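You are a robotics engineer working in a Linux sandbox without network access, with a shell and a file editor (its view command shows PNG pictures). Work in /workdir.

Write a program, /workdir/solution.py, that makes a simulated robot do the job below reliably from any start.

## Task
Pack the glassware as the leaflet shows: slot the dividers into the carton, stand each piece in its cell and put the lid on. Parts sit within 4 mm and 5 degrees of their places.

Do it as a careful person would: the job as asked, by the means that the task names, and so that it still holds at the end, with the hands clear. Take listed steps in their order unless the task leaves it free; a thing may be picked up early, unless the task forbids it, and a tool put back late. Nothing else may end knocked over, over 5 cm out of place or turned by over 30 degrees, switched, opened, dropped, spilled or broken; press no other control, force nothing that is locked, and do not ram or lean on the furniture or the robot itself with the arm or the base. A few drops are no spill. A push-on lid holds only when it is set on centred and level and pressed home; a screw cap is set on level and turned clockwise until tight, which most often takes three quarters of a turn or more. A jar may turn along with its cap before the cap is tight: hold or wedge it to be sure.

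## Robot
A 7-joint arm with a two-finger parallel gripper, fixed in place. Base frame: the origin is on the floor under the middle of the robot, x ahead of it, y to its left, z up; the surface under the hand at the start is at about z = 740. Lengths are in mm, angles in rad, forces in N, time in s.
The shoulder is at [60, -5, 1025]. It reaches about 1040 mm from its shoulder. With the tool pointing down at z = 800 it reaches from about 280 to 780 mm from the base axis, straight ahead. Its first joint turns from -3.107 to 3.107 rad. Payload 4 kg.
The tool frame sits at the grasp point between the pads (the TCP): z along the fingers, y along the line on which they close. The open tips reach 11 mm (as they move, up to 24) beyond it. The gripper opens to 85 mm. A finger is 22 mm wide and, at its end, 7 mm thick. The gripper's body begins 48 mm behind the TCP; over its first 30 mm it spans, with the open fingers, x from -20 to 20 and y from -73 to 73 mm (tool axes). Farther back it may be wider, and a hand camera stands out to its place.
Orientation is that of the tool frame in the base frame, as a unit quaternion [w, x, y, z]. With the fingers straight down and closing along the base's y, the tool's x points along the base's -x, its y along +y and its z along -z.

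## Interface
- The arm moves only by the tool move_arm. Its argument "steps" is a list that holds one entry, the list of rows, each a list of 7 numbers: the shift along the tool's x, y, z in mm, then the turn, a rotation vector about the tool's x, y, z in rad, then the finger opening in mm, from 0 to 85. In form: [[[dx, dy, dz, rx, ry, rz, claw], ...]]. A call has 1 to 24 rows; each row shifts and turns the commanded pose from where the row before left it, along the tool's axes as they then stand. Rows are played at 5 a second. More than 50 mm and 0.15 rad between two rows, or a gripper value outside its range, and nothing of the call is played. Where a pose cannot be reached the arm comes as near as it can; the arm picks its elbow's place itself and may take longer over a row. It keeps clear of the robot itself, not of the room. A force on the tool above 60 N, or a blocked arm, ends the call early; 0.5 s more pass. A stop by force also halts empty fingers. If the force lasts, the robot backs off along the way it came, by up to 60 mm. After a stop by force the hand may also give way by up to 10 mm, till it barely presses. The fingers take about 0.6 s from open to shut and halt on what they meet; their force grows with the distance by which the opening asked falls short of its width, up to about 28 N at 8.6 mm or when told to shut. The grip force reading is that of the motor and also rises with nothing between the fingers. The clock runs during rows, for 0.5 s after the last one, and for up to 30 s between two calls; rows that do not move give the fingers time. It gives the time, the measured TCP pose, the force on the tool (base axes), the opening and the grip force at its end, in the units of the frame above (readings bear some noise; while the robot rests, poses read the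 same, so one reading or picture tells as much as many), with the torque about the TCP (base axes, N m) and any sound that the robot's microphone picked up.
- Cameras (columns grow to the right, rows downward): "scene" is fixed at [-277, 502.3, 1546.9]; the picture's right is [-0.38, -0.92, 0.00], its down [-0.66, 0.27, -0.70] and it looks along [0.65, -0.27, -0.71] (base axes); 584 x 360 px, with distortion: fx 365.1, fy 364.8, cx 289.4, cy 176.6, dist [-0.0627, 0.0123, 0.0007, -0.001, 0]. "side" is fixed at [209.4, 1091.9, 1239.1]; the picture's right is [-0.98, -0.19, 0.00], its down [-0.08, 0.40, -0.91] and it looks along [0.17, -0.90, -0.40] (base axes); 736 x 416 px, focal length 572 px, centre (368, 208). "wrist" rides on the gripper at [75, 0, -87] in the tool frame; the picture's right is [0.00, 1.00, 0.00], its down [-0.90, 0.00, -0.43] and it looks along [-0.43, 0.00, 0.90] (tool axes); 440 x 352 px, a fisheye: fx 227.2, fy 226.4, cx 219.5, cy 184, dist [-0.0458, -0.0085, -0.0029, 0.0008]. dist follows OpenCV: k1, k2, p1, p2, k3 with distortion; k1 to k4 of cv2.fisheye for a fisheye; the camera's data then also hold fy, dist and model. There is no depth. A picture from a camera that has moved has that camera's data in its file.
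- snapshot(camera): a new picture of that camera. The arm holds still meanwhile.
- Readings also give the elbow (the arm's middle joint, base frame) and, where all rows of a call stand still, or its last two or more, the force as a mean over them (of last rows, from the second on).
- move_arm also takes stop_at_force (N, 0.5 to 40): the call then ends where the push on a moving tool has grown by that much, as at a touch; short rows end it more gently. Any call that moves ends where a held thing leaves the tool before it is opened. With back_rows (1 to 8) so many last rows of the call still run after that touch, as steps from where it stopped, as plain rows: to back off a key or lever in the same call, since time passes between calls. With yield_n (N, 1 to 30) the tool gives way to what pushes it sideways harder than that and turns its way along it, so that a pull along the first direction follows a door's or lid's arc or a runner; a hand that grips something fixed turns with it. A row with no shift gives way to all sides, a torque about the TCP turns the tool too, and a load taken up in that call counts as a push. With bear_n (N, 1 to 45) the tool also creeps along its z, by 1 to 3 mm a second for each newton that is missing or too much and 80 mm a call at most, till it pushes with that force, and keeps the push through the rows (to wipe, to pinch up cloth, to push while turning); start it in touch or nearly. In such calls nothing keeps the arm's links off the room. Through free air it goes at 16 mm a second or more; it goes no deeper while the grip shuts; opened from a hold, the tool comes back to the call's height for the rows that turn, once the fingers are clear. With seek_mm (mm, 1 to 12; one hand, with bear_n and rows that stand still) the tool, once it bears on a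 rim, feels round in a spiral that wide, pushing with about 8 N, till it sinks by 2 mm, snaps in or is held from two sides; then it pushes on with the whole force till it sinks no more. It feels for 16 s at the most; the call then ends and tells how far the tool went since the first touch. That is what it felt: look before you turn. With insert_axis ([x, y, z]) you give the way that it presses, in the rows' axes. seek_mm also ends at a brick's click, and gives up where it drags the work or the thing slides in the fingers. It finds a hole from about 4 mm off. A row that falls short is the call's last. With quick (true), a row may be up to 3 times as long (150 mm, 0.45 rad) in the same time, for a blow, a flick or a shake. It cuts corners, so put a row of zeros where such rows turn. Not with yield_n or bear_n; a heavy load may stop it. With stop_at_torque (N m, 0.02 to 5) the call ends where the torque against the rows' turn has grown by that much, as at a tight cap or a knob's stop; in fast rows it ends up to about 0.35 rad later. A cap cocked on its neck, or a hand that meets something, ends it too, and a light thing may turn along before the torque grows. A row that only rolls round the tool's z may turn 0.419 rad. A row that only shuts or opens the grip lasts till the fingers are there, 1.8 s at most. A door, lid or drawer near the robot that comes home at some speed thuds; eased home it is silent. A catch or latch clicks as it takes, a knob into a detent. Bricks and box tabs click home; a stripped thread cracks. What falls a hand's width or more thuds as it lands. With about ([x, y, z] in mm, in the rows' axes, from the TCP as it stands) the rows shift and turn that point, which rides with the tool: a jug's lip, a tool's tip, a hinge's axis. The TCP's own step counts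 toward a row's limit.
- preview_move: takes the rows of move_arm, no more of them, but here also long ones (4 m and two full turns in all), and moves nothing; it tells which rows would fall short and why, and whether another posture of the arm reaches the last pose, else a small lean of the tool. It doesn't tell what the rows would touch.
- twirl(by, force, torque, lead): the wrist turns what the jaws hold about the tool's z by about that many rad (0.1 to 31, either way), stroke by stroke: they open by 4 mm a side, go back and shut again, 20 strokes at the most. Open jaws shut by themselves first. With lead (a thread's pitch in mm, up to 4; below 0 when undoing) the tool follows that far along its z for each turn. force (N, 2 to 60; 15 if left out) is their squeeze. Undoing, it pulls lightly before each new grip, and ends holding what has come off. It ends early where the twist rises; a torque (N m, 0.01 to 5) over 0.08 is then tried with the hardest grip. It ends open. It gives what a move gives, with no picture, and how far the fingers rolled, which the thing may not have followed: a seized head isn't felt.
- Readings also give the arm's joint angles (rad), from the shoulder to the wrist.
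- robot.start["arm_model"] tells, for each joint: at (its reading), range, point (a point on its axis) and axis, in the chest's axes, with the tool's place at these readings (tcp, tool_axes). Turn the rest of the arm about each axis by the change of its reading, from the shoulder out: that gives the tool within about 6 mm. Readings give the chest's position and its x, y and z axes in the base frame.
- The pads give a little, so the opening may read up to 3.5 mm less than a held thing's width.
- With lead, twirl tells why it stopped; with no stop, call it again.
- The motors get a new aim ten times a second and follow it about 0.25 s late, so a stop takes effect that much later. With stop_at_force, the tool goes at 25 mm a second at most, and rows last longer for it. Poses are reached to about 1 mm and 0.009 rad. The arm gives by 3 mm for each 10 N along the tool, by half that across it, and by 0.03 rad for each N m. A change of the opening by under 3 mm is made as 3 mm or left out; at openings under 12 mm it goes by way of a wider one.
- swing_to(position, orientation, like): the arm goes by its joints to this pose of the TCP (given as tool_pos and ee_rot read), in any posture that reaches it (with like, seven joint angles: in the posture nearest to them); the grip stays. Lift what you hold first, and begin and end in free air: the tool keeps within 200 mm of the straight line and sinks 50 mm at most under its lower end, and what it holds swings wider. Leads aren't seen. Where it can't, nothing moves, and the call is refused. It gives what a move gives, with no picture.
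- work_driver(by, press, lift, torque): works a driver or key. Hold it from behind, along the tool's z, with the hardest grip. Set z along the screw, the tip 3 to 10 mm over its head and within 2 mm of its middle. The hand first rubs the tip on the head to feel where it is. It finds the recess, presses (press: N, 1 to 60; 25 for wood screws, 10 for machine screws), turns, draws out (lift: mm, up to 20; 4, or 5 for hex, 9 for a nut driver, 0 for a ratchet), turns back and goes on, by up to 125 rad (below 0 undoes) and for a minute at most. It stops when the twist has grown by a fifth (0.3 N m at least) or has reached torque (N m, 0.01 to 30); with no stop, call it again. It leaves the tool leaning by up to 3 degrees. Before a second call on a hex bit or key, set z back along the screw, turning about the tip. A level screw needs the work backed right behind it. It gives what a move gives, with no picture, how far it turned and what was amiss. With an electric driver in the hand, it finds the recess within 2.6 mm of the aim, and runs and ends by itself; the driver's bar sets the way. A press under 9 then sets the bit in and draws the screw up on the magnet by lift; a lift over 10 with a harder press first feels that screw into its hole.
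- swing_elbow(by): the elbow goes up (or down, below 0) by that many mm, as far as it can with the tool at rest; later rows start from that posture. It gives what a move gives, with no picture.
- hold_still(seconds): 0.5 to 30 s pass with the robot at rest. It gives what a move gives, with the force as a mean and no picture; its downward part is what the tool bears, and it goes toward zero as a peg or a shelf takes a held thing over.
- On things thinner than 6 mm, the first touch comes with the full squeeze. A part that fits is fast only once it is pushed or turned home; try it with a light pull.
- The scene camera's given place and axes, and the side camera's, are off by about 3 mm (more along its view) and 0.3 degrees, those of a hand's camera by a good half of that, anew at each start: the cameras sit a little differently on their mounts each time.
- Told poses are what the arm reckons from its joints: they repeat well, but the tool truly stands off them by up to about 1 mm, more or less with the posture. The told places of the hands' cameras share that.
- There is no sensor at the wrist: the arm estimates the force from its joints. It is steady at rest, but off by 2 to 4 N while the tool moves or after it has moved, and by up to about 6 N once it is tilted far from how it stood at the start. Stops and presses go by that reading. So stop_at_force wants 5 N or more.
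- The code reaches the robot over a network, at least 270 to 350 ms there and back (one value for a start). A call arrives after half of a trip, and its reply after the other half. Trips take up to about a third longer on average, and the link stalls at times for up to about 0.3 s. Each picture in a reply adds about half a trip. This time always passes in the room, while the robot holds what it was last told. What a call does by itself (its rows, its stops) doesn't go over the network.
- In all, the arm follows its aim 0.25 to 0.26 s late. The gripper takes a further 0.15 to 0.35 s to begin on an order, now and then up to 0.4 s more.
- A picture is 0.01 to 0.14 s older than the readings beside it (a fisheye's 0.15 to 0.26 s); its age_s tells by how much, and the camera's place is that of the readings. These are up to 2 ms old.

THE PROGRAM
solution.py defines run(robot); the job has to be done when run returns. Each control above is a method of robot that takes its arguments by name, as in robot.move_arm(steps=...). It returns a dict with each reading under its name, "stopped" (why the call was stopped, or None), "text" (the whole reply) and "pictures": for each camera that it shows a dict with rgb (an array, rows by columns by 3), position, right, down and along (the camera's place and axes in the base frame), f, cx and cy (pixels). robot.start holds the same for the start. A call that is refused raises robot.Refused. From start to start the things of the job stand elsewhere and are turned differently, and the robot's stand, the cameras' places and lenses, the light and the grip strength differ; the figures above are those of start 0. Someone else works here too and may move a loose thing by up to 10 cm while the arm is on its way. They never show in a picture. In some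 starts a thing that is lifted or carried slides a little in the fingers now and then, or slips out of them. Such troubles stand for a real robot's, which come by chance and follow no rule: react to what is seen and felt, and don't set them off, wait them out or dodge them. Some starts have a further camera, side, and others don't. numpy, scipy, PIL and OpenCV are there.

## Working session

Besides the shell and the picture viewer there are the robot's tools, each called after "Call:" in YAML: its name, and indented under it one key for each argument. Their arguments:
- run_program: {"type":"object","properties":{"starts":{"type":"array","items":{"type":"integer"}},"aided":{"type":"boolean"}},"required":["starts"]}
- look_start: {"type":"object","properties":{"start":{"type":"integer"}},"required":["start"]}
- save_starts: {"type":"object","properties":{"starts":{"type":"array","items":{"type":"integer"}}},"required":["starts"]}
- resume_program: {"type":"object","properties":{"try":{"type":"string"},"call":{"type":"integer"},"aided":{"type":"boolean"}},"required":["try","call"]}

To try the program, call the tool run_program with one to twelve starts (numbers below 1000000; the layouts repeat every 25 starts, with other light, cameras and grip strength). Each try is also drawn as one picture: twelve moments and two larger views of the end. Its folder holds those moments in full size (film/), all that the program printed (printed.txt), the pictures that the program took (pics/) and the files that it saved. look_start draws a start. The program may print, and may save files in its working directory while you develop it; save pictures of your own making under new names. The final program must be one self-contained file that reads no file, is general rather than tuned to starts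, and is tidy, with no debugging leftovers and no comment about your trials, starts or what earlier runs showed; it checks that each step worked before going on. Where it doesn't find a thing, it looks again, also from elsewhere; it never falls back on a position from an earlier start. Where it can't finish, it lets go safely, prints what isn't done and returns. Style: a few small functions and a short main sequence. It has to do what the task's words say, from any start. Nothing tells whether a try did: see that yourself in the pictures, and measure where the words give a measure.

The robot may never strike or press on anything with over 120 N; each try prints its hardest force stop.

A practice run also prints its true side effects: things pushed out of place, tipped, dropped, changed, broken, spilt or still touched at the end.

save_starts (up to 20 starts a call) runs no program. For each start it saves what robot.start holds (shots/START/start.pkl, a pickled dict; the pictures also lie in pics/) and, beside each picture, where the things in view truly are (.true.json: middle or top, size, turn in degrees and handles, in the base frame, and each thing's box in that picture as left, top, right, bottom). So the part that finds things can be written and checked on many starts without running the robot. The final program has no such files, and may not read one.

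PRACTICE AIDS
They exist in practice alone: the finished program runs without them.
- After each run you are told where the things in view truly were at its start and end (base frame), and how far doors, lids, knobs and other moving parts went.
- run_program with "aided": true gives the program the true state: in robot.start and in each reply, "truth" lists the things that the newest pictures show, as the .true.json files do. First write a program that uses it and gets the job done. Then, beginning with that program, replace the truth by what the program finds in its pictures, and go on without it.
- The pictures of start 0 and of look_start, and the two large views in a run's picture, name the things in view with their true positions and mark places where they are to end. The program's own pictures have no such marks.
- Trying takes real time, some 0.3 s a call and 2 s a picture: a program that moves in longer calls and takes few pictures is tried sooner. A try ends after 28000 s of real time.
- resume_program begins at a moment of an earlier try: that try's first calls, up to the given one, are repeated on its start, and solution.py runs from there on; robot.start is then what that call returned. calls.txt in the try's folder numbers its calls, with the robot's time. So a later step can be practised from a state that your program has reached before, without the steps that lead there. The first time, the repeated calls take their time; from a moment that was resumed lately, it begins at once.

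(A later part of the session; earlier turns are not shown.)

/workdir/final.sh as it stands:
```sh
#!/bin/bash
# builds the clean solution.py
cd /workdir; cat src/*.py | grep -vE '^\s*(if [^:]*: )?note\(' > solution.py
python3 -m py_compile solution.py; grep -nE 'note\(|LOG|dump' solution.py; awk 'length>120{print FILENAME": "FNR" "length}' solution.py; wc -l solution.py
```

```bash
cd /workdir; ./final.sh; sed -n 1,490p solution.py
```

```text
1209 solution.py
"""Packs the glassware: dividers into the carton, each piece into its cell, the lid on top.

Poses are 4x4 matrices in mm. The kit frame has its origin under the middle of the carton,
x along the carton, y away from the divider racks, and z as in the base frame.
"""
import itertools
from contextlib import suppress
from dataclasses import dataclass

import cv2
import numpy as np
from numpy.linalg import inv, norm
from scipy.ndimage import gaussian_filter1d
from scipy.spatial.transform import Rotation

# Measures of the kit (mm).
TABLE_Z, TRAY_Z, FLOOR_Z, RIM_Z = 740.0, 754.0, 758.0, 807.0
PITCH, INNER, WALL = 57.0, (112.5, 84.0), 9.0
TRAY = ((-440.0, -225.0), (400.0, 120.0))
STRIP_HEIGHT, PIECE_HEIGHT = 56.0, 76.0
RADII = {"jar": (21.0, 21.0), "glass": (20.2, 22.5), "beaker": (19.4, 23.0)}
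RIM_RADII = {"glass": 21.2, "beaker": 21.6}
RACKS = [(235, 0, -150), (235, 0, -190), (178, 285, -200), (178, 285, -165), (178, 285, -130)]
DIVIDER_TOP = FLOOR_Z + STRIP_HEIGHT
LID_HALF, LID_HEIGHT, LID_SEAT, HANDLE_HALF, HANDLE_HEIGHT = (126.0, 97.5), 66.0, 840.0, (50.0, 8.0), 25.0
LEAFLET_WIDTH, LEAFLET_DEPTH, LEAFLET_HEIGHT, LEAFLET_LEAN = 430.0, 190.0, 257.0, 0.547
BLOCKS = [((*TRAY[0], 0), (*TRAY[1], TRAY_Z)), ((-135, -107, 0), (135, 107, TRAY_Z + 20)),
          ((-122, -93, 0), (122, 93, DIVIDER_TOP)),
          ((-100, -202, 0), (-76, -138, TRAY_Z + 14)), ((76, -202, 0), (100, -138, TRAY_Z + 14))]

# Where to look for pieces and for the lid, and where they can be set down between two grips.
LOOKOUTS = [(-230, -170), (-430, -130), (-430, 100), (-260, 110), (-230, -30), (0, -180), (0, 0), (-340, -10),
            (-580, -60), (-350, 240), (-560, 150), (-550, -200), (-350, -200), (-150, -190), (-60, 150), (200, -160)]
LID_LOOKOUTS = [(320, 20), (250, -30), (400, 60), (300, -150), (0, 0), (150, 0), (-300, 0)]
RESTS = [(0, -175), *itertools.product((-220, -290, -360), (-150, -80, -10, 60))]
LID_ROOM = (155, -108)

# The height at which the tool and its load pass over everything, and how far a swing may sag.
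SAFE_Z, SAG = 935.0, 50.0

# The openings that take in a piece.
WIDE, NARROW = 62.0, 50.0

# The leaflet: the place and heading of each divider, and the cells of each kind of piece.
SLOTS = [(0, 28.5, 0), (0, -28.5, 0), (0, 0, np.pi / 2), (-57, 0, np.pi / 2), (57, 0, np.pi / 2)]
CELLS = ([("jar", x, 0) for x in (85.5, 28.5, -28.5, -85.5)]
         + [("glass", x, y) for x in (28.5, -28.5) for y in (57, -57)]
         + [("beaker", x, y) for x in (85.5, -85.5) for y in (57, -57)])

# The mast on the robot's stand, and the furthest turn of the first joint toward it.
MAST, MAST_BEARING = (-58.0, 165.0), 1.4


class Trouble(Exception):
    """A step could not be done."""


# ---------------------------------------------------------------- geometry

def pose(at=(0, 0, 0), turn=(0, 0, 0)):
    """The pose with this position and rotation vector."""
    m = np.eye(4)
    m[:3, :3], m[:3, 3] = Rotation.from_rotvec(turn).as_matrix(), at
    return m


def flat(x, y, z=0.0, yaw=0.0):
    return pose((x, y, z), (0, 0, yaw))


def downward(at, yaw, lean=0.0):
    """A tool pose with the fingers down and the camera on the side of yaw, leaning that way."""
    return flat(*at, yaw) @ pose(turn=(np.pi, 0, 0)) @ pose(turn=(0, lean, 0))


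def raised(m, by):
    return pose((0, 0, by)) @ m


def aloft(m, height=SAFE_Z):
    return raised(m, max(height - m[2, 3], 0))


def apart(a, b):
    """The level distance between two points."""
    return norm(np.subtract(a[:2], b[:2]))


def carry(m, points):
    return np.asarray(points, float) @ m[:3, :3].T + m[:3, 3]


def turn_of(m):
    return Rotation.from_matrix(m[:3, :3]).as_rotvec()


def yaw_of(m):
    return np.arctan2(m[1, 0], m[0, 0])


def wrap(angle, period=2 * np.pi):
    return (angle + period / 2) % period - period / 2


def unit(v):
    return v / (norm(v, axis=-1, keepdims=True) + 1e-9)


def tip_reach(opening):
    """How far the finger tips reach beyond the TCP; they swing on links of 57 mm."""
    return 0.92 * np.sqrt(57.15 ** 2 - (opening / 2 - 4.9) ** 2) - 28.6


def pinch(frame, depth, width):
    """The tool's pose whose tips, shut to this width, end depth beyond the frame's origin."""
    return frame @ pose((0, 0, depth - tip_reach(width)))


def box_points(low, high, step=1e3):
    axes = [np.linspace(a, b, 2 + int(abs(b - a) / step)) for a, b in zip(low, high)]
    return np.stack(np.meshgrid(*axes), -1).reshape(-1, 3)


# ---------------------------------------------------------------- pictures

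def without_cast(rgb):
    """The picture with the colour of its light taken out, judged by all that is nearly grey."""
    lit = rgb[(rgb[..., 1] > 25) & (rgb[..., 1] < 220)]
    shades = lit / lit[:, 1:2]
    greys = shades[abs(shades - 1).max(1) < 0.22]
    return rgb / np.median(greys, axis=0) if len(greys) > 500 else rgb


class View:
    """A picture with its camera model; a hand camera's view also knows the tool's pose."""

    def __init__(self, picture, tool=None, mount=None, opening=85.0):
        self.cam, self.rgb = picture, without_cast(picture["rgb"].astype(np.float32))
        told = np.eye(4)
        told[:3] = np.column_stack([picture[k] for k in ("right", "down", "along", "position")])
        self.pose, self.tool = told if tool is None else tool @ mount, tool
        self.light = self.rgb @ np.float32([0.6, 0.4, 0.0])
        r, g, b = np.moveaxis(self.rgb, 2, 0)
        self.tint = {"jar": np.maximum(r - 1.35 * np.maximum(g, b), 0), "glass": np.maximum(g - np.maximum(r, b), 0),
                     "beaker": np.maximum(b - r - 2 * np.maximum(g - b, 0), -10), "brown": np.maximum(r - b, 0)}
        self.mask = np.zeros(self.light.shape, np.uint8)
        self.mask[3:-3, 3:-3] = 1
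        if tool is not None:
            self.hide_hand(opening)

    def hide_hand(self, opening):
        rows, columns = np.indices(self.mask.shape)
        self.mask[np.hypot(columns - self.cam["cx"], rows - self.cam["cy"]) > 0.95 * self.cam["f"]] = 0
        half, tip = opening / 2, tip_reach(opening)
        finger = box_points((-12, half - 0.5, tip - 45), (12, half + 11, tip + 1))
        links = np.vstack([box_points((-20, half - 2, tip - 44), (20, half + 30, tip - 40)),
                           box_points((-20, 4, -70), (20, 90, -62))])
        for part, side in itertools.product((finger, links), (1, -1)):
            corners = self.project(carry(self.tool, part * (1, side, 1)))
            cv2.fillConvexPoly(self.mask, cv2.convexHull(corners.astype(np.int32)), 0)
        self.mask[int(0.88 * len(self.mask)):] = 0

    def project(self, points):
        """Pixels of points of the base frame."""
        x, y, z = np.moveaxis((points - self.pose[:3, 3]) @ self.pose[:3, :3], -1, 0)
        k = self.cam.get("dist", np.zeros(5))
        if self.cam.get("model") == "fisheye":
            r = np.hypot(x, y) + 1e-9
            t = np.minimum(np.arctan2(r, z), 1.5)
            scale = t * np.polyval([*k[3::-1], 1], t * t) / r
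            a, b = x * scale, y * scale
        else:
            a, b = x / np.maximum(z, 1), y / np.maximum(z, 1)
            r2 = np.minimum(a * a + b * b, 2)
            scale = np.polyval([k[4], k[1], k[0], 1], r2)
            a, b = (a * scale + 2 * k[2] * a * b + k[3] * (r2 + 2 * a * a),
                    b * scale + 2 * k[3] * a * b + k[2] * (r2 + 2 * b * b))
        f = self.cam["f"]
        return np.stack([self.cam["cx"] + f * a, self.cam["cy"] + self.cam.get("fy", f) * b], -1)

    def sample(self, image, points):
        """The image's values at a 2-d array of points, and whether each is in sight."""
        pixels = self.project(points).astype(np.float32)
        return (cv2.remap(image, pixels, None, cv2.INTER_LINEAR),
                cv2.remap(self.mask, pixels, None, cv2.INTER_NEAREST))


def plan_grid(centre, half, step, z):
    """A square of points on a level plane, along the axes of the pose centre."""
    x, y = np.meshgrid(*[np.arange(-half, half + step / 2, step)] * 2)
    points = carry(centre, np.dstack([x, y, 0 * x]))
    points[..., 2] = z
    return points


def bright_lines(view, grid, step):
    """How much each point of the grid stands out as a narrow bright line."""
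    light, seen = view.sample(view.light, grid)
    light = np.log(light + 15)
    ridge = cv2.GaussianBlur(light, (0, 0), 2 / step) - cv2.GaussianBlur(light, (0, 0), 7 / step)
    return np.clip(ridge, -0.08, 0.08) * cv2.erode(seen, np.ones((5, 5)))


def search_lines(views, lines, centre, half, step, z, yaws):
    """The pose within half of centre at which a level figure of bright lines fits best, and its score."""
    rim = int((norm(lines, axis=-1).max() + 20) / step)
    grid = plan_grid(centre, half + rim * step, step, z)
    ridges = sum(bright_lines(v, grid, step) for v in views) / len(views)
    best = (None, -np.inf)
    for yaw in yaws:
        figure = np.zeros((2 * rim + 1,) * 2, np.float32)
        ends = (np.asarray(lines) @ flat(0, 0, yaw=yaw)[:2, :2].T / step + rim) * 16
        cv2.polylines(figure, ends.round().astype(np.int32), False, 1, shift=4)
        figure = cv2.GaussianBlur(figure / figure.sum(), (0, 0), 2 / step)
        figure -= cv2.GaussianBlur(figure, (0, 0), 7 / step)
        _, score, _, (column, row) = cv2.minMaxLoc(cv2.matchTemplate(ridges, figure, cv2.TM_CCORR))
        if score > best[1]:
            best = flat(*grid[row + rim, column + rim, :2], yaw=yaw_of(centre) + yaw), score
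    return best


def bar_measures(half_length, half_width, yaw):
    """On a grid of 2 mm: how far each point is along a bar, and how far beyond its outline."""
    x, y = np.meshgrid(*[np.arange(-half_length - 16, half_length + 17, 2.0)] * 2)
    along, across = x * np.cos(yaw) + y * np.sin(yaw), y * np.cos(yaw) - x * np.sin(yaw)
    return along, np.maximum(abs(along) - half_length, abs(across) - half_width)


def balanced(inside, outside):
    return np.float32(inside / inside.sum() - outside / outside.sum())


def figure_peaks(view, image, grid, figures, least):
    """The points of the grid where one of the figures of weights fits the image best, and which one."""
    plan, seen = view.sample(image, grid)
    scores = np.array([cv2.filter2D(plan, -1, figure) for figure in figures])
    best = scores.max(0) * cv2.erode(seen, np.ones((15, 15)))
    peaks = np.argwhere((best > least) & (best == cv2.dilate(best, np.ones((13, 13)))))
    return [(grid[r, c], scores[:, r, c].argmax()) for r, c in sorted(peaks, key=lambda p: -best[tuple(p)])[:10]]


def kit_lines():
    x, y = np.add(INNER, WALL / 2)
    rim = [((-x, s * y), (x, s * y)) for s in (1, -1)] + [((s * x, -y), (s * x, y)) for s in (1, -1)]
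    return np.array(rim + [((x - length / 2, y), (x + length / 2, y)) for length, x, y in RACKS])


# ---------------------------------------------------------------- fitting edges

DARK_LINE, RISE, BRIGHT_LINE = range(3)


def edge(a, b, count, kind, side=(0, 0, 0)):
    """Samples of a straight edge: point, tangent, the way to its brighter side, and its kind."""
    a, b = np.asarray(a, float), np.asarray(b, float)
    points = a + (np.arange(count)[:, None] + 0.5) / count * (b - a)
    return np.hstack([points, np.tile([*unit(b - a), *side, kind], (count, 1))])


def match(view, image, edges, place, reach):
    """Finds each edge sample within reach pixels across its direction: points, pixels, normals."""
    at, ahead, beside = (view.project(carry(place, edges[:, :3] + d)) for d in (0, edges[:, 3:6], edges[:, 6:9]))
    along = unit(ahead - at)
    across = along[:, ::-1] * (-1, 1)
    across *= np.where(((beside - at) * across).sum(1) < 0, -1, 1)[:, None]
    shifts = np.arange(-reach - 4, reach + 4.1, 0.25)
    lines = (at[:, None] + shifts[:, None] * across[:, None]).astype(np.float32)
    profile = sum(cv2.remap(image, lines + np.float32(k * along[:, None]), None, cv2.INTER_CUBIC) for k in (-1, 0, 1))
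    slope = 4 * gaussian_filter1d(profile / 3, 3, axis=1, order=1)
    bend = 25 * gaussian_filter1d(profile / 3, 5, axis=1, order=2)
    fit = np.choose(edges[:, 9:].astype(int), [bend, slope, -bend])[:, 15:-15]
    peaks = (fit[:, 1:-1] >= fit[:, :-2]) & (fit[:, 1:-1] >= fit[:, 2:])
    best = np.argmax(peaks * fit[:, 1:-1] * (1 - 0.5 * (shifts[16:-16] / reach) ** 2), axis=1) + 1
    before, top, after = (fit[np.arange(len(fit)), best + k] for k in (-1, 0, 1))
    shift = shifts[15 + best] + 0.125 * (before - after) / np.minimum(before - 2 * top + after, -1e-9)
    seen = cv2.remap(view.mask, lines[:, 12:-12], None, cv2.INTER_NEAREST).all(1) & (norm(ahead - at, axis=1) > 0.15)
    good = seen & (top > 2) & (top >= before) & (top >= after)
    return edges[good, :3], (at + shift[:, None] * across)[good], across[good], seen.sum()


def fit_edges(views, outline, place, spread, reaches=(6, 4, 2.5, 2), image=lambda view: view.light):
    """Finds the numbers x, each about zero within its spread, that lay a model on the pictures.

    place(x, view) is the model's pose and outline(camera) its edges as seen from that point of the
    model's frame. Returns x and the share of the edges in sight that were met within a pixel.
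    """
    spread = np.asarray(spread, float)
    x = np.zeros(len(spread))

    def misses(x):
        return np.concatenate([((v.project(carry(place(x, v), points)) - pixels) * across).sum(1)
                               for v, (points, pixels, across, _) in zip(views, found)])

    for reach in reaches:
        found = [match(v, image(v), outline((inv(place(x, v)) @ v.pose)[:3, 3]), place(x, v), reach) for v in views]
        for _ in range(4):
            miss = misses(x)
            weight = 3 / np.hypot(1, miss / (0.2 * reach))
            slopes = np.column_stack([(misses(x + 1e-3 * d) - miss) * 1e3 for d in np.diag(spread)])
            x = x - spread * np.linalg.lstsq(np.vstack([slopes * weight[:, None], np.eye(len(x))]),
                                             np.r_[miss * weight, x / spread], rcond=None)[0]
    return x, np.sum(abs(misses(x)) < 1) / max(sum(f[3] for f in found), 20)


# ---------------------------------------------------------------- the arm

class Arm:
    """Moves the tool to poses of the base frame and takes pictures."""

    def __init__(self, robot):
        self.robot, self.state, self.claw, self.source = robot, robot.start, 85.0, None
        model, chest = robot.start["arm_model"], pose(robot.start["chest position"])
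        chest[:3, :3] = np.transpose(robot.start["chest axes"])
        self.home = chest @ pose(model["tcp"], Rotation.from_matrix(np.transpose(model["tool_axes"])).as_rotvec())
        self.angles, self.limits = np.array(model["at"]), np.array(model["range"])
        self.pivots, self.axes = carry(chest, model["point"]), unit(np.array(model["axis"]) @ chest[:3, :3].T)
        self.aim, self.mount = self.home, inv(self.home) @ View(robot.start["pictures"]["wrist"]).pose

    @property
    def tool(self):
        return pose(self.state["tool_pos"], Rotation.from_quat(np.roll(self.state["ee_rot"], -1)).as_rotvec())

    @property
    def width(self):
        return self.state["grip_width"]

    def bearing(self, m):
        return np.arctan2(*(m[:2, 3] - self.pivots[0, :2])[::-1])

    def twist(self, m):
        """How far the camera's side is turned from pointing away from the robot; the wrist cannot pass pi."""
        return wrap(np.arctan2(m[0, 1], -m[1, 1]) - self.bearing(m))

    def chain(self, angles):
        """The tool's pose at these joint angles, and each joint's pivot and axis."""
        m, pivots, axes = np.eye(4), [], []
        for pivot, axis, turn in zip(self.pivots, self.axes,
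                                     Rotation.from_rotvec(self.axes * (angles - self.angles)[:, None]).as_matrix()):
            pivots.append(carry(m, pivot))
            axes.append(m[:3, :3] @ axis)
            m = m @ np.block([[turn, (pivot - turn @ pivot)[:, None]], [np.eye(4)[3:]]])
        return m @ self.home, np.array(pivots), np.array(axes)

    def posture(self, target):
        """Joint angles with the elbow up that reach the target with room to spare, or None."""
        low, high = self.limits[:, 0] + 0.1, self.limits[:, 1] - 0.1
        low[3], low[5], high[0] = 0.3, 0.4, MAST_BEARING
        angles = np.array([self.bearing(target), 0.7, 0, 1.3, 0, 1.1, self.twist(target)])
        for _ in range(30):
            angles = np.clip(angles, low, high)
            m, pivots, axes = self.chain(angles)
            miss = np.r_[target[:3, 3] - m[:3, 3], 300 * turn_of(target @ inv(m))]
            if norm(miss) < 1:
                links = np.linspace([pivots[3], pivots[5]], [pivots[5], m[:3, 3]], 8)
                clear = norm(links[..., :2] - MAST, axis=-1).min() > 95 and norm((pivots[5] - pivots[0])[:2]) > 240
                return angles if clear else None
            slopes = np.vstack([np.cross(axes, m[:3, 3] - pivots).T, 300 * axes.T])
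            push = slopes.T @ miss
            slopes[:, ((angles <= low) & (push < 0)) | ((angles >= high) & (push > 0))] = 0
            step = slopes.T @ np.linalg.solve(slopes @ slopes.T + 100 * np.eye(6), miss)
            angles = angles + step * min(1, 0.4 / abs(step).max())
        return None

    def reaches(self, *targets):
        return all(self.posture(target) is not None for target in targets)

    def strain(self, target):
        """How near the wrist comes to the ends of its joints at this pose, from 0 to 1."""
        angles = self.posture(target)
        return 1.0 if angles is None else max(abs(angles[5] - 1.15) / 0.9, abs(angles[6]) / self.limits[6, 1])

    def line(self, a, b, step):
        """Poses one row apart from a to b, turning the way that the wrist allows."""
        swing = self.twist(b) - self.twist(a) + wrap(self.bearing(b) - self.bearing(a))
        rest = turn_of(inv(a) @ flat(0, 0, yaw=-swing) @ b)
        count = int(max(norm(b[:3, 3] - a[:3, 3]) / step, (abs(swing) + norm(rest)) / 0.14) * 0.999) + 1
        for t in np.arange(1, count + 1) / count:
            m = flat(0, 0, yaw=t * swing) @ a @ pose(turn=t * rest)
            m[:3, 3] = (1 - t) * a[:3, 3] + t * b[:3, 3]
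            yield m

    def go(self, *targets, step=45.0, **guard):
        """Moves straight through the targets; only a guarded move may end early."""
        path = [self.aim]
        for target in targets:
            path += self.line(path[-1], target, step)
        for first in range(0, len(path) - 1, 24):
            part = path[first:first + 25]
            rows = [[*d[:3, 3], *turn_of(d), self.claw] for d in (inv(a) @ b for a, b in zip(part, part[1:]))]
            if not self.arrived(self.robot.move_arm(steps=[np.array(rows).tolist()], **guard), part[-1]):
                if guard:
                    return
                raise Trouble(f"a move ended early ({self.state['stopped'] or 'it fell short'})")

    def arrived(self, reply, target):
        """Takes in the reply to a move and tells whether the tool came to the target."""
        self.state = reply
        there = not reply["stopped"] and norm((self.tool - target)[:3, 3]) < 6 + 0.7 * norm(reply["wrist_force"])
        self.aim = target if there else self.tool
        return there

    def over(self, m):
        """The pose over m at which a swing begins or ends: with a load, higher by its sag as far as the arm reaches."""
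        heights = [SAFE_Z + SAG, SAFE_Z + SAG / 2] * self.holding + [SAFE_Z]
        return next((up for up in (aloft(m, height) for height in heights) if self.reaches(up)), m)

    def travel(self, target):
        """Goes to a pose through the free air over the bench, by the joints, which also puts the elbow up."""
        over = self.over(target)
        if not self.reaches(over):
            raise Trouble("a place is out of reach")
        self.rise(max(self.over(self.aim)[2, 3], SAFE_Z))
        turn = np.roll(Rotation.from_matrix(over[:3, :3]).as_quat(), 1)
        try:
            self.arrived(self.robot.swing_to(position=over[:3, 3].tolist(), orientation=turn.tolist(),
                                             like=self.posture(over).tolist()), over)
        except self.robot.Refused:
            self.go(over)
        if not np.allclose(self.aim, target):
            self.go(target, step=20)

    def rise(self, height=SAFE_Z):
        if self.aim[2, 3] < height - 5:
            self.go(aloft(self.aim, height), step=20)

    def lower(self, target, force=8):
        """Goes slowly to the target, stopping at a touch; tells how far short of it the tool is."""
        self.go(target, step=4, stop_at_force=force)
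        return norm((self.tool - target)[:3, 3])

    def grip(self, opening):
        self.claw, self.source = float(opening), None
        self.go(self.aim)

    def take(self, target, width, name):
        """Lowers the open fingers onto a thing of this width and shuts them; remembers where it was taken."""
        if self.lower(target, 7) > 4:
            raise Trouble(f"the way to the {name} is blocked")
        self.grip(max(width - 16, 0))
        self.source, self.held_width = self.aim, width
        self.check_hold(name)

    @property
    def holding(self):
        return self.source is not None and bool(abs(self.width - self.held_width) < 1.5 + 0.15 * self.held_width)

    def check_hold(self, name):
        if not self.holding:
            raise Trouble(f"the {name} is not in the fingers")

    def let_go(self):
        self.grip(min(self.width + 14, 85))

    def put_back(self):
        """Returns what the fingers hold to where it was taken, lets go and rises."""
        with suppress(Trouble, self.robot.Refused):
            if self.holding:
                if apart(self.aim[:3, 3], self.source[:3, 3]) > 3:
                    self.rise()
                    self.go(aloft(self.source), step=25)
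                self.lower(self.source, 12)
        with suppress(Trouble, self.robot.Refused):
            if self.source is not None:
                self.let_go()
            self.rise()

    def look(self):
        picture = self.robot.snapshot(camera="wrist")["pictures"]["wrist"]
        return View(picture, self.tool, self.mount, self.width)

    def look_at(self, point, distance, yaw=None):
        """A view of the point from this distance, from as straight above as the arm reaches."""
        yaw = self.bearing(pose(point)) if yaw is None else yaw
        ways = itertools.product(np.arange(0, 1, 0.1), (0, 0.8, -0.8, 1.6, -1.6))
        for lean, turn in sorted(ways, key=lambda way: way[0] + 0.3 * abs(way[1])):
            target = downward(point, yaw + turn, lean) @ pose((0, 0, -distance))
            if self.reaches(target):
                break
        self.travel(target)
        if self.claw < 85:
            self.grip(85)
        return self.look()


# ---------------------------------------------------------------- the carton

def carton_outline(camera, dividers=0):
    """The carton's rim in the kit frame, with its grooves, or else with the first so many dividers."""
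    parts = [edge(*carry(flat(x, y, DIVIDER_TOP, yaw), np.outer((-1, 1), (length / 2 - 8, 0, 0))), 16, BRIGHT_LINE)
             for (length, _, _), (x, y, yaw) in zip(RACKS, SLOTS[:dividers])]
```

```bash
cd /workdir; sed -n 490,860p solution.py
```

```text
             for (length, _, _), (x, y, yaw) in zip(RACKS, SLOTS[:dividers])]
    for axis, side in itertools.product((0, 1), (1, -1)):
        out, along, up = side * np.eye(3)[axis], np.eye(3)[1 - axis], np.eye(3)[2]
        face, cells = out * INNER[axis] + up * RIM_Z, 3 + axis
        for k in np.arange(cells) - (cells - 1) / 2:
            a, b = (face + along * (k * PITCH + d) for d in (-20, 20))
            parts += [edge(a, b, 4, RISE, out), edge(a + WALL * out, b + WALL * out, 4, RISE, -out)]
        for k in np.arange(cells - 1) - (cells - 2) / 2 if dividers < (2, 5)[axis] else ():
            top = face + along * k * PITCH
            parts.append(edge(top + 1.5 * out, top + 4 * out, 2, DARK_LINE))
            if unit(top - camera) @ out > 0.15:
                parts.append(edge(top - 45 * up, top - 3 * up, 8, DARK_LINE))
    return np.vstack(parts)


def fit_carton(views, kit, dividers=0, reaches=(6, 4, 2.5, 2)):
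    """The kit frame that fits these views best, and the share of the carton's edges that agree."""
    x, share = fit_edges(views, lambda camera: carton_outline(camera, dividers), lambda x, view: kit @ flat(*x),
                         (10, 10, 1, 0.05), reaches)
    return kit @ flat(*x), share


def find_kit(arm):
    """Looks for the carton and the racks where the fixed cameras suggest them, then all round."""
    yaws = np.radians(np.arange(0, 360, 2.5))
    hints = [search_lines([View(picture)], kit_lines(), np.eye(4), 900, 4, RIM_Z, yaws)[0]
             for name, picture in arm.robot.start["pictures"].items() if name != "wrist"]
    places = [m for m in hints if 350 < norm(m[:2, 3]) < 850]
    for place in places + [flat(0, 0, yaw=a) @ flat(580, 0) for a in (0, 0.7, -0.7, 1.4, -1.4)]:
        view = arm.look_at((*place[:2, 3], RIM_Z), 270)
        kit, _ = search_lines([view], kit_lines(), place, 300, 3, RIM_Z, yaws)
        kit, share = fit_carton([view], kit, 0, (8, 6, 4, 2.5, 2))
        if share > 0.5:
            return kit
    raise Trouble("the carton is not to be seen")


def calibrate(arm, kit):
    """Views the carton from three sides, which tells both its place and how the camera sits on the hand."""
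    views = []
    for x, y, yaw, lean in ((-20, 0, np.pi, 0), (-80, 0, np.pi / 2, 0), (0, -60, np.pi / 2, 0.45),
                            (80, 0, np.pi / 2, 0), (20, 0, 0, 0)):
        arm.travel(kit @ downward((x, y, SAFE_Z), yaw, lean))
        views.append(arm.look())
    x, share = fit_edges(views, carton_outline,
                         lambda x, view: view.pose @ inv(pose(x[4:7], x[7:])) @ inv(view.pose) @ kit @ flat(*x[:4]),
                         (10, 10, 0.5, 0.05, 3, 3, 3, 0.005, 0.005, 0.005), (8, 6, 4, 2.5, 2, 2))
    if share < 0.5:
        raise Trouble("the carton is not clear in the pictures")
    arm.mount = arm.mount @ pose(x[4:7], x[7:])
    return kit @ flat(*x[:4])


# ---------------------------------------------------------------- the dividers

STRIP_GRASP = pinch(downward((0, 0, -10), 0, 0.35), 12, 3)


def fit_strip(views, length, guess, spread, reaches=(6, 4, 2.5, 2)):
    """The pose of the middle of a strip's top edge, and the share of that edge that agrees. Blur may widen it."""
    def place(x):
        return guess @ pose(x[:3], (0, *x[3:5]))

    half = length / 2
    outline = np.vstack([edge((6 - half, 1.5 * s, 0), (half - 6, 1.5 * s, 0), 24, RISE, (0, -s, 0)) for s in (1, -1)]
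                        + [edge((s * half, -0.3, -3), (s * half, 0.3, -3), 2, RISE, (-s, 0, 0)) for s in (1, -1)])
    x, share = fit_edges(views, lambda camera: outline, lambda x, view: place(x) @ np.diag([1, 1 + x[5], 1, 1]),
                         (*spread, 0.3), reaches)
    return place(x), share


def held_strip(view, length, held):
    """The held strip's pose in the tool's frame, as the view shows it."""
    strip, share = fit_strip([view], length, view.tool @ held, (4, 2, 0.1, 0.0003, 0.02))
    return inv(view.tool) @ strip, share


def propped(strip, place):
    """Whether a strip stands higher than it should in this place, be it at one end only."""
    return max(carry(inv(place) @ strip, [(-90, 0, 0), (90, 0, 0)])[:, 2]) > 6


def see_strip(arm, length, place):
    """The pose of the strip that stands at this place or is propped up there, or None."""
    right, above, left = (place @ flat(-40, aside, 85) @ STRIP_GRASP for aside in (-60, 0, 60))
    arm.claw, wide = 85.0, (10, 6, 4, 2.5, 2)
    arm.travel(right if arm.reaches(right) else left)
    side = arm.look()
    arm.go(above, step=20)
    top = arm.look()
    guesses = [place @ pose((0, 0, (a + b) / 2), (0, (a - b) / length, 0))
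               for a, b in itertools.product((0, 16, 32, 48), repeat=2)]
    strip, share = max((fit_strip([side, top], length, guess, (6, 4, 6, 0.06, 0.03), wide) for guess in guesses),
                       key=lambda fit: fit[1])
    if not propped(strip, place):
        strip, share = fit_strip([top], length, place, (4, 4, 0.1, 0.0003, 0.03), wide)
    return strip if share > 0.55 else None


def take_strip(arm, length, strip):
    """Grips a strip and returns its pose in the tool's frame. The grasp leans, which shows the far end."""
    arm.claw = 14.0
    arm.go(raised(strip @ STRIP_GRASP, 32), step=15)
    arm.take(strip @ STRIP_GRASP, 3, "divider")
    held = inv(arm.tool) @ strip
    gripped, _ = held_strip(arm.look(), length, held)
    return gripped @ flat(0.3 * (inv(gripped) @ held)[0, 3], 0)


def slot_pose(kit, number):
    x, y, yaw = SLOTS[number]
    return kit @ flat(x, y, DIVIDER_TOP, yaw)


def insert_strip(bench, number, held):
    """Lowers the held strip into its grooves, feeling for them from side to side, and lets it go."""
    def tool(height, along=0.0, aside=0.0):
        return slot_pose(bench.kit, number) @ flat(along, aside, height - FLOOR_Z) @ inv(held)

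    arm = bench.arm
    arm.rise()
    arm.go(aloft(tool(RIM_Z)), step=25)
    for along, sweep in ((0, 1.2), (1.2, 1.8), (-1.2, 1.8), (2.5, 2.5), (-2.5, 2.5)):
        arm.go(tool(DIVIDER_TOP + 10), step=15)
        arm.check_hold("divider")
        view = arm.look()
        bench.place_carton([view], number)
        seen, share = held_strip(view, RACKS[number][0], held)
        if share > 0.5:
            held = seen @ flat((inv(seen) @ held)[0, 3], 0)
        arm.go(tool(RIM_Z + 2, along), step=4)
        arm.go(*[tool(RIM_Z - 1.5, along, aside) for aside in (0, sweep, -sweep, 0)], step=0.6)
        if arm.lower(tool(RIM_Z - 8, along), 6) < 3:
            arm.lower(tool(FLOOR_Z - 1.5), 12)
            arm.let_go()
            return
    raise Trouble("the divider does not go into its grooves")


def seated(strip, slot):
    return strip is not None and not propped(strip, slot) and abs((inv(slot) @ strip)[1, 3]) < 3.5


def fit_divider(bench, number):
    """Slots in a divider. One that has left its rack is looked for in the carton, and set anew if it sits askew."""
    arm, (length, x, y), slot = bench.arm, RACKS[number], slot_pose(bench.kit, number)
    strip = see_strip(arm, length, bench.kit @ flat(x, y, TRAY_Z + STRIP_HEIGHT))
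    if strip is None and (strip := see_strip(arm, length, slot)) is None:
        raise Trouble("the divider is neither in its rack nor in the carton")
    if not seated(strip, slot):
        insert_strip(bench, number, take_strip(arm, length, strip))
        slot = slot_pose(bench.kit, number)
        if not seated(see_strip(arm, length, slot), slot):
            raise Trouble("the divider is not down in its grooves")


# ---------------------------------------------------------------- seeing the pieces

END_FOR_END, SLOPES = pose(turn=(np.pi, 0, 0)), (-0.9, -0.45, 0.45, 0.9)
CIRCLE = np.array([(np.cos(angle), np.sin(angle), 0) for angle in np.radians(np.arange(0, 360, 10))])


@dataclass
class Piece:
    """A piece as seen: its pose has the origin in its middle and z toward its top.

    share is how much of its outline agreed; trust also counts that the view was steep and that it stands.
    """
    kind: str
    pose: np.ndarray
    share: float = 0.0
    trust: float = 0.0

    @property
    def at(self):
        return self.pose[:3, 3]

    @property
    def standing(self):
        return self.pose[2, 2] > 0.97

    @property
    def leaning(self):
        return not self.standing and abs(self.pose[2, 2]) > 0.1

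    def overlaps(self, other):
        return apart(self.at, other.at) < 38 and abs(self.at[2] - other.at[2]) < 30


def cone_outline(camera, ends, radii):
    """The silhouette of a tapered cylinder between two heights."""
    reach = radii[0] + (radii[1] - radii[0]) * (camera[2] - ends[0]) / (ends[1] - ends[0])
    parts = []
    for end, radius, face_seen in zip(ends, radii, (camera[2] < ends[0], camera[2] > ends[1])):
        rim = CIRCLE[(CIRCLE @ camera > reach) != face_seen]
        points = rim * radius + (0, 0, end)
        inward = unit((0, 0, np.mean(ends)) - points)
        parts.append(np.column_stack([points, np.cross((0, 0, 1), rim), inward, np.full(len(rim), RISE)]))
    if norm(camera[:2]) > reach + 8:
        for side in (1, -1):
            angle = np.arctan2(camera[1], camera[0]) + side * np.arccos(np.clip(reach / norm(camera[:2]), -1, 1))
            way = np.array([np.cos(angle), np.sin(angle), 0])
            count = int(1 + (ends[1] - ends[0]) / 4 * norm(unit(camera)[:2]))
            parts.append(edge(way * radii[0] + (0, 0, ends[0]), way * radii[1] + (0, 0, ends[1]), count, RISE, -way))
    return np.vstack(parts)


def piece_outline(camera, kind, standing):
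    """The edges of a piece's tinted parts: its body but for a jar's label or, if it stands, its cap or rim."""
    if not standing:
        body = cone_outline(camera, (-37.3, 37.6), RADII[kind])
        return body[abs(body[:, 2] + 12) > 14] if kind == "jar" else body
    if kind == "jar":
        return cone_outline(camera, (22.5, 37.5), RADII[kind])
    rim = RIM_RADII[kind] * CIRCLE + (0, 0, 37.7)
    return np.column_stack([rim, np.cross((0, 0, 1), CIRCLE), CIRCLE, np.full(len(rim), BRIGHT_LINE)])


def fit_piece(view, kind, guess):
    """Refines a piece's pose as far as it can move on level ground; one that leans tilts about its lowest point."""
    def place(x):
        return frame @ pose(x[:3], x[3:]) @ inv(frame) @ guess

    piece, axis = Piece(kind, guess), guess[:3, 2]
    lowest = 21.5 * unit(axis * axis[2] - (0, 0, 1)) - PIECE_HEIGHT / 2 * np.sign(axis[2]) * axis
    frame = flat(*piece.at + lowest * piece.leaning, np.arctan2(axis[1], axis[0]))
    play = (5, 5, 0.4, 0.003, 0.2 if piece.leaning else 0.003, 0.003 if piece.standing else 0.2)
    x, share = fit_edges([view], lambda camera: piece_outline(camera, kind, piece.standing), lambda x, view: place(x),
                         play, image=lambda view: view.tint["brown" if kind == "jar" and not piece.standing else kind])
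    trust = share + 0.4 * piece.standing - 0.1 * piece.leaning + 2 * unit((view.pose - guess)[:3, 3])[2]
    return Piece(kind, place(x), share, trust)


def ground_height(kit, point):
    place = carry(inv(kit), point)[:2]
    if np.all(abs(place) < INNER):
        return FLOOR_Z
    return TRAY_Z if np.all((place > TRAY[0]) & (place < TRAY[1])) else TABLE_Z


def tinted(view, kind):
    return np.clip(view.tint[kind] / (view.rgb.max(2) + 20) / 0.3, 0, 1)


def spot_standing(view, kit, kind, centre, half):
    radius = np.hypot(*np.meshgrid(*[np.arange(-30, 31, 2.0)] * 2))
    ring = balanced(abs(radius - 20.5) < 1.8, abs(radius - (15 if kind == "beaker" else 27)) < 2)
    grid = plan_grid(flat(*centre), half, 2, TRAY_Z + PIECE_HEIGHT)
    for point, _ in figure_peaks(view, tinted(view, kind), grid, [ring], 0.15):
        guess = flat(*point[:2], ground_height(kit, point) + PIECE_HEIGHT / 2)
        piece = fit_piece(view, kind, guess)
        if piece.share > 0.7:
            yield piece


def has_label(view, jar):
    """Whether a lying jar shows its pale label between two dark bands."""
    toward = unit((inv(jar.pose) @ view.pose)[:3, 3] * (1, 1, 0))
    across = np.cross(toward, (0, 0, 1))
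    bands = [[22 * unit(toward + k * across) + (0, 0, z) for k in np.linspace(-1, 1, 9)] for z in (-32, -18, -6, 10)]
    foot, *label, neck = np.median(view.sample(view.rgb[..., 1], carry(jar.pose, bands))[0], axis=1)
    return min(label) > 1.6 * max(foot, neck)


def spot_fallen(view, kit, kind, centre, half, slope=0.0):
    """Pieces that lie on their side, or that lean on something at about this slope."""
    height = 21.5 * np.cos(slope) + PIECE_HEIGHT / 2 * abs(np.sin(slope))
    yaws, bars = np.radians(np.arange(0, 360 if kind == "jar" else 180, 15)), []
    for yaw in yaws:
        along, beyond = bar_measures(38, 22, yaw)
        weight = (along > 22) + 0.3 * (along > 2) + 0.3 * (along < -27) if kind == "jar" else 1
        bars.append(balanced((beyond < -2) * weight, abs(beyond - 7) < 4))
    grid = plan_grid(flat(*centre), half, 2, TRAY_Z + height if slope else TABLE_Z + 25)
    for point, k in figure_peaks(view, tinted(view, kind), grid, bars, 0.42):
        guess = flat(*point[:2], ground_height(kit, point) + height, yaws[k]) @ pose(turn=(0, np.pi / 2 - slope, 0))
        rough = fit_piece(view, kind, guess).pose
        for way in (rough, rough @ END_FOR_END):
            piece = fit_piece(view, kind, way)
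            if piece.share > (0.85 if slope else 0.65) and (kind != "jar" or has_label(view, piece)):
                yield piece


def spot_pieces(view, kit, centre, half, missed=None):
    """Guesses at the pieces within half of the centre; one of a kind that is missed may also be leaning."""
    searches = [spot(view, kit, kind, centre[:2], half) for kind in RADII for spot in (spot_standing, spot_fallen)]
    searches += [spot_fallen(view, kit, missed, centre[:2], half, slope) for slope in SLOPES if missed]
    return list(itertools.chain(*searches))


def spot_leaflet(view, kit):
    """The pose of the left foot of the leaflet, a pale board that leans back behind the carton, or None."""
    steps = range(10, 200, 10)
    rims = [carry(pose(turn=(-LEAFLET_LEAN, 0, 0)), [(d, 0, k) for k in steps] + [(k, 0, d) for k in steps])
            for d in (6, -6)]
    feet = plan_grid(kit @ flat(-190, 170), 100, 4, TABLE_Z + 2).reshape(-1, 1, 3)
    pale, yaws, scores = np.log(view.rgb[..., 2] + 10), yaw_of(kit) + np.arange(-0.36, 0.37, 0.04), []
    for yaw in yaws:
        (inside, seen), (outside, _) = (view.sample(pale, feet + carry(flat(0, 0, yaw=yaw), rim)) for rim in rims)
        scores.append((np.clip((inside - outside) / 0.2, -1, 1) * seen).mean(1))
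    turn, foot = np.unravel_index(np.argmax(scores), np.shape(scores))
    return flat(*feet[foot, 0], yaws[turn]) if np.max(scores) > 0.85 else None


# ---------------------------------------------------------------- the bench

def hand_points(opening):
    """Points all over the fingers, the gripper, the camera and the wrist, in the tool's frame."""
    half, tip = opening / 2, tip_reach(opening)
    side = np.vstack([box_points((-11, half, tip - 24), (11, half + 7.5, tip), 6),
                      box_points((-14, half, -48), (14, half + 28, tip - 27), 12),
                      box_points((-20, 0, -78), (20, half + 34, -48), 15)])
    return np.vstack([side, side * (1, -1, 1), box_points((-42, -42, -280), (42, 42, -85), 25),
                      box_points((40, -30, -115), (95, 30, -70), 15)])


class Bench:
    """What is known of the bench: where the kit and the leaflet are, the loose pieces and the packed ones."""

    def __init__(self, arm):
        self.arm, self.kit, self.leaflet, self.loose, self.packed = arm, None, None, [], []

    def place_carton(self, views, dividers):
        """Follows the carton, which has some play between its corner stops."""
        kit, share = fit_carton(views, self.kit, dividers)
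        if share < 0.4:
            raise Trouble("the carton is not where it was")
        self.kit = kit

    def cell(self, x, y):
        """The pose of a piece that stands in this cell."""
        return self.kit @ flat(x, y, FLOOR_Z + PIECE_HEIGHT / 2)

    def look_over(self, point, missed=None):
        """Looks for pieces round the point; what lies right there is judged anew, elsewhere the better sight counts."""
        self.loose = [p for p in self.loose if apart(p.at, point) > 70]
        view = self.arm.look_at((*point[:2], TRAY_Z + PIECE_HEIGHT), 170)
        for piece in sorted(spot_pieces(view, self.kit, point, 200, missed), key=lambda p: -p.trust):
            if not any(piece.overlaps(p) for p in self.packed + [p for p in self.loose if p.trust >= piece.trust]):
                self.loose = [p for p in self.loose if not piece.overlaps(p)] + [piece]
        if (leaflet := spot_leaflet(view, self.kit)) is not None:
            self.leaflet = leaflet

    def find(self, kind):
        """A loose piece of this kind, just seen from straight above: a standing one near the carton if there is one."""
        lookouts, point = [carry(self.kit, (x, y, 0)) for x, y in LOOKOUTS], None
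        for _ in range(len(lookouts) + 12):
            piece = min((p for p in self.loose if p.kind == kind), default=None,
                        key=lambda p: apart(p.at, self.kit[:3, 3]) + 500 * (not p.standing))
            if piece is None and not lookouts:
                break
            if piece is not None and point is not None and apart(piece.at, point) < 25:
                return piece
            point = lookouts.pop(0) if piece is None else piece.at
            with suppress(Trouble):
                self.look_over(point, kind if piece is None or piece.leaning else None)
        raise Trouble(f"no further {kind} is to be seen")

    def room(self, tool, but, opening=NARROW):
        """The least distance of the open hand at this pose from the table and all on it but one piece."""
        points = carry(tool, hand_points(opening))
        local = carry(inv(self.kit), points)
        gaps = [local[:, 2] - TABLE_Z] + [np.maximum(low - local, local - high).max(1) for low, high in BLOCKS]
        if self.leaflet is not None:
            x, y, z = carry(inv(self.leaflet), points).T
            before = z * np.sin(LEAFLET_LEAN) - y * np.cos(LEAFLET_LEAN)
            gaps.append(np.max([-x, x - LEAFLET_WIDTH, before, y - LEAFLET_DEPTH, z - LEAFLET_HEIGHT], axis=0) / 2)
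        for piece in self.loose + self.packed:
            if piece is not but:
                x, y, z = carry(inv(piece.pose), points).T
                radius = np.interp(z, (-PIECE_HEIGHT / 2, PIECE_HEIGHT / 2), RADII[piece.kind])
                gaps.append(np.maximum(np.hypot(x, y) - radius, abs(z) - PIECE_HEIGHT / 2) - 2 * piece.standing)
```

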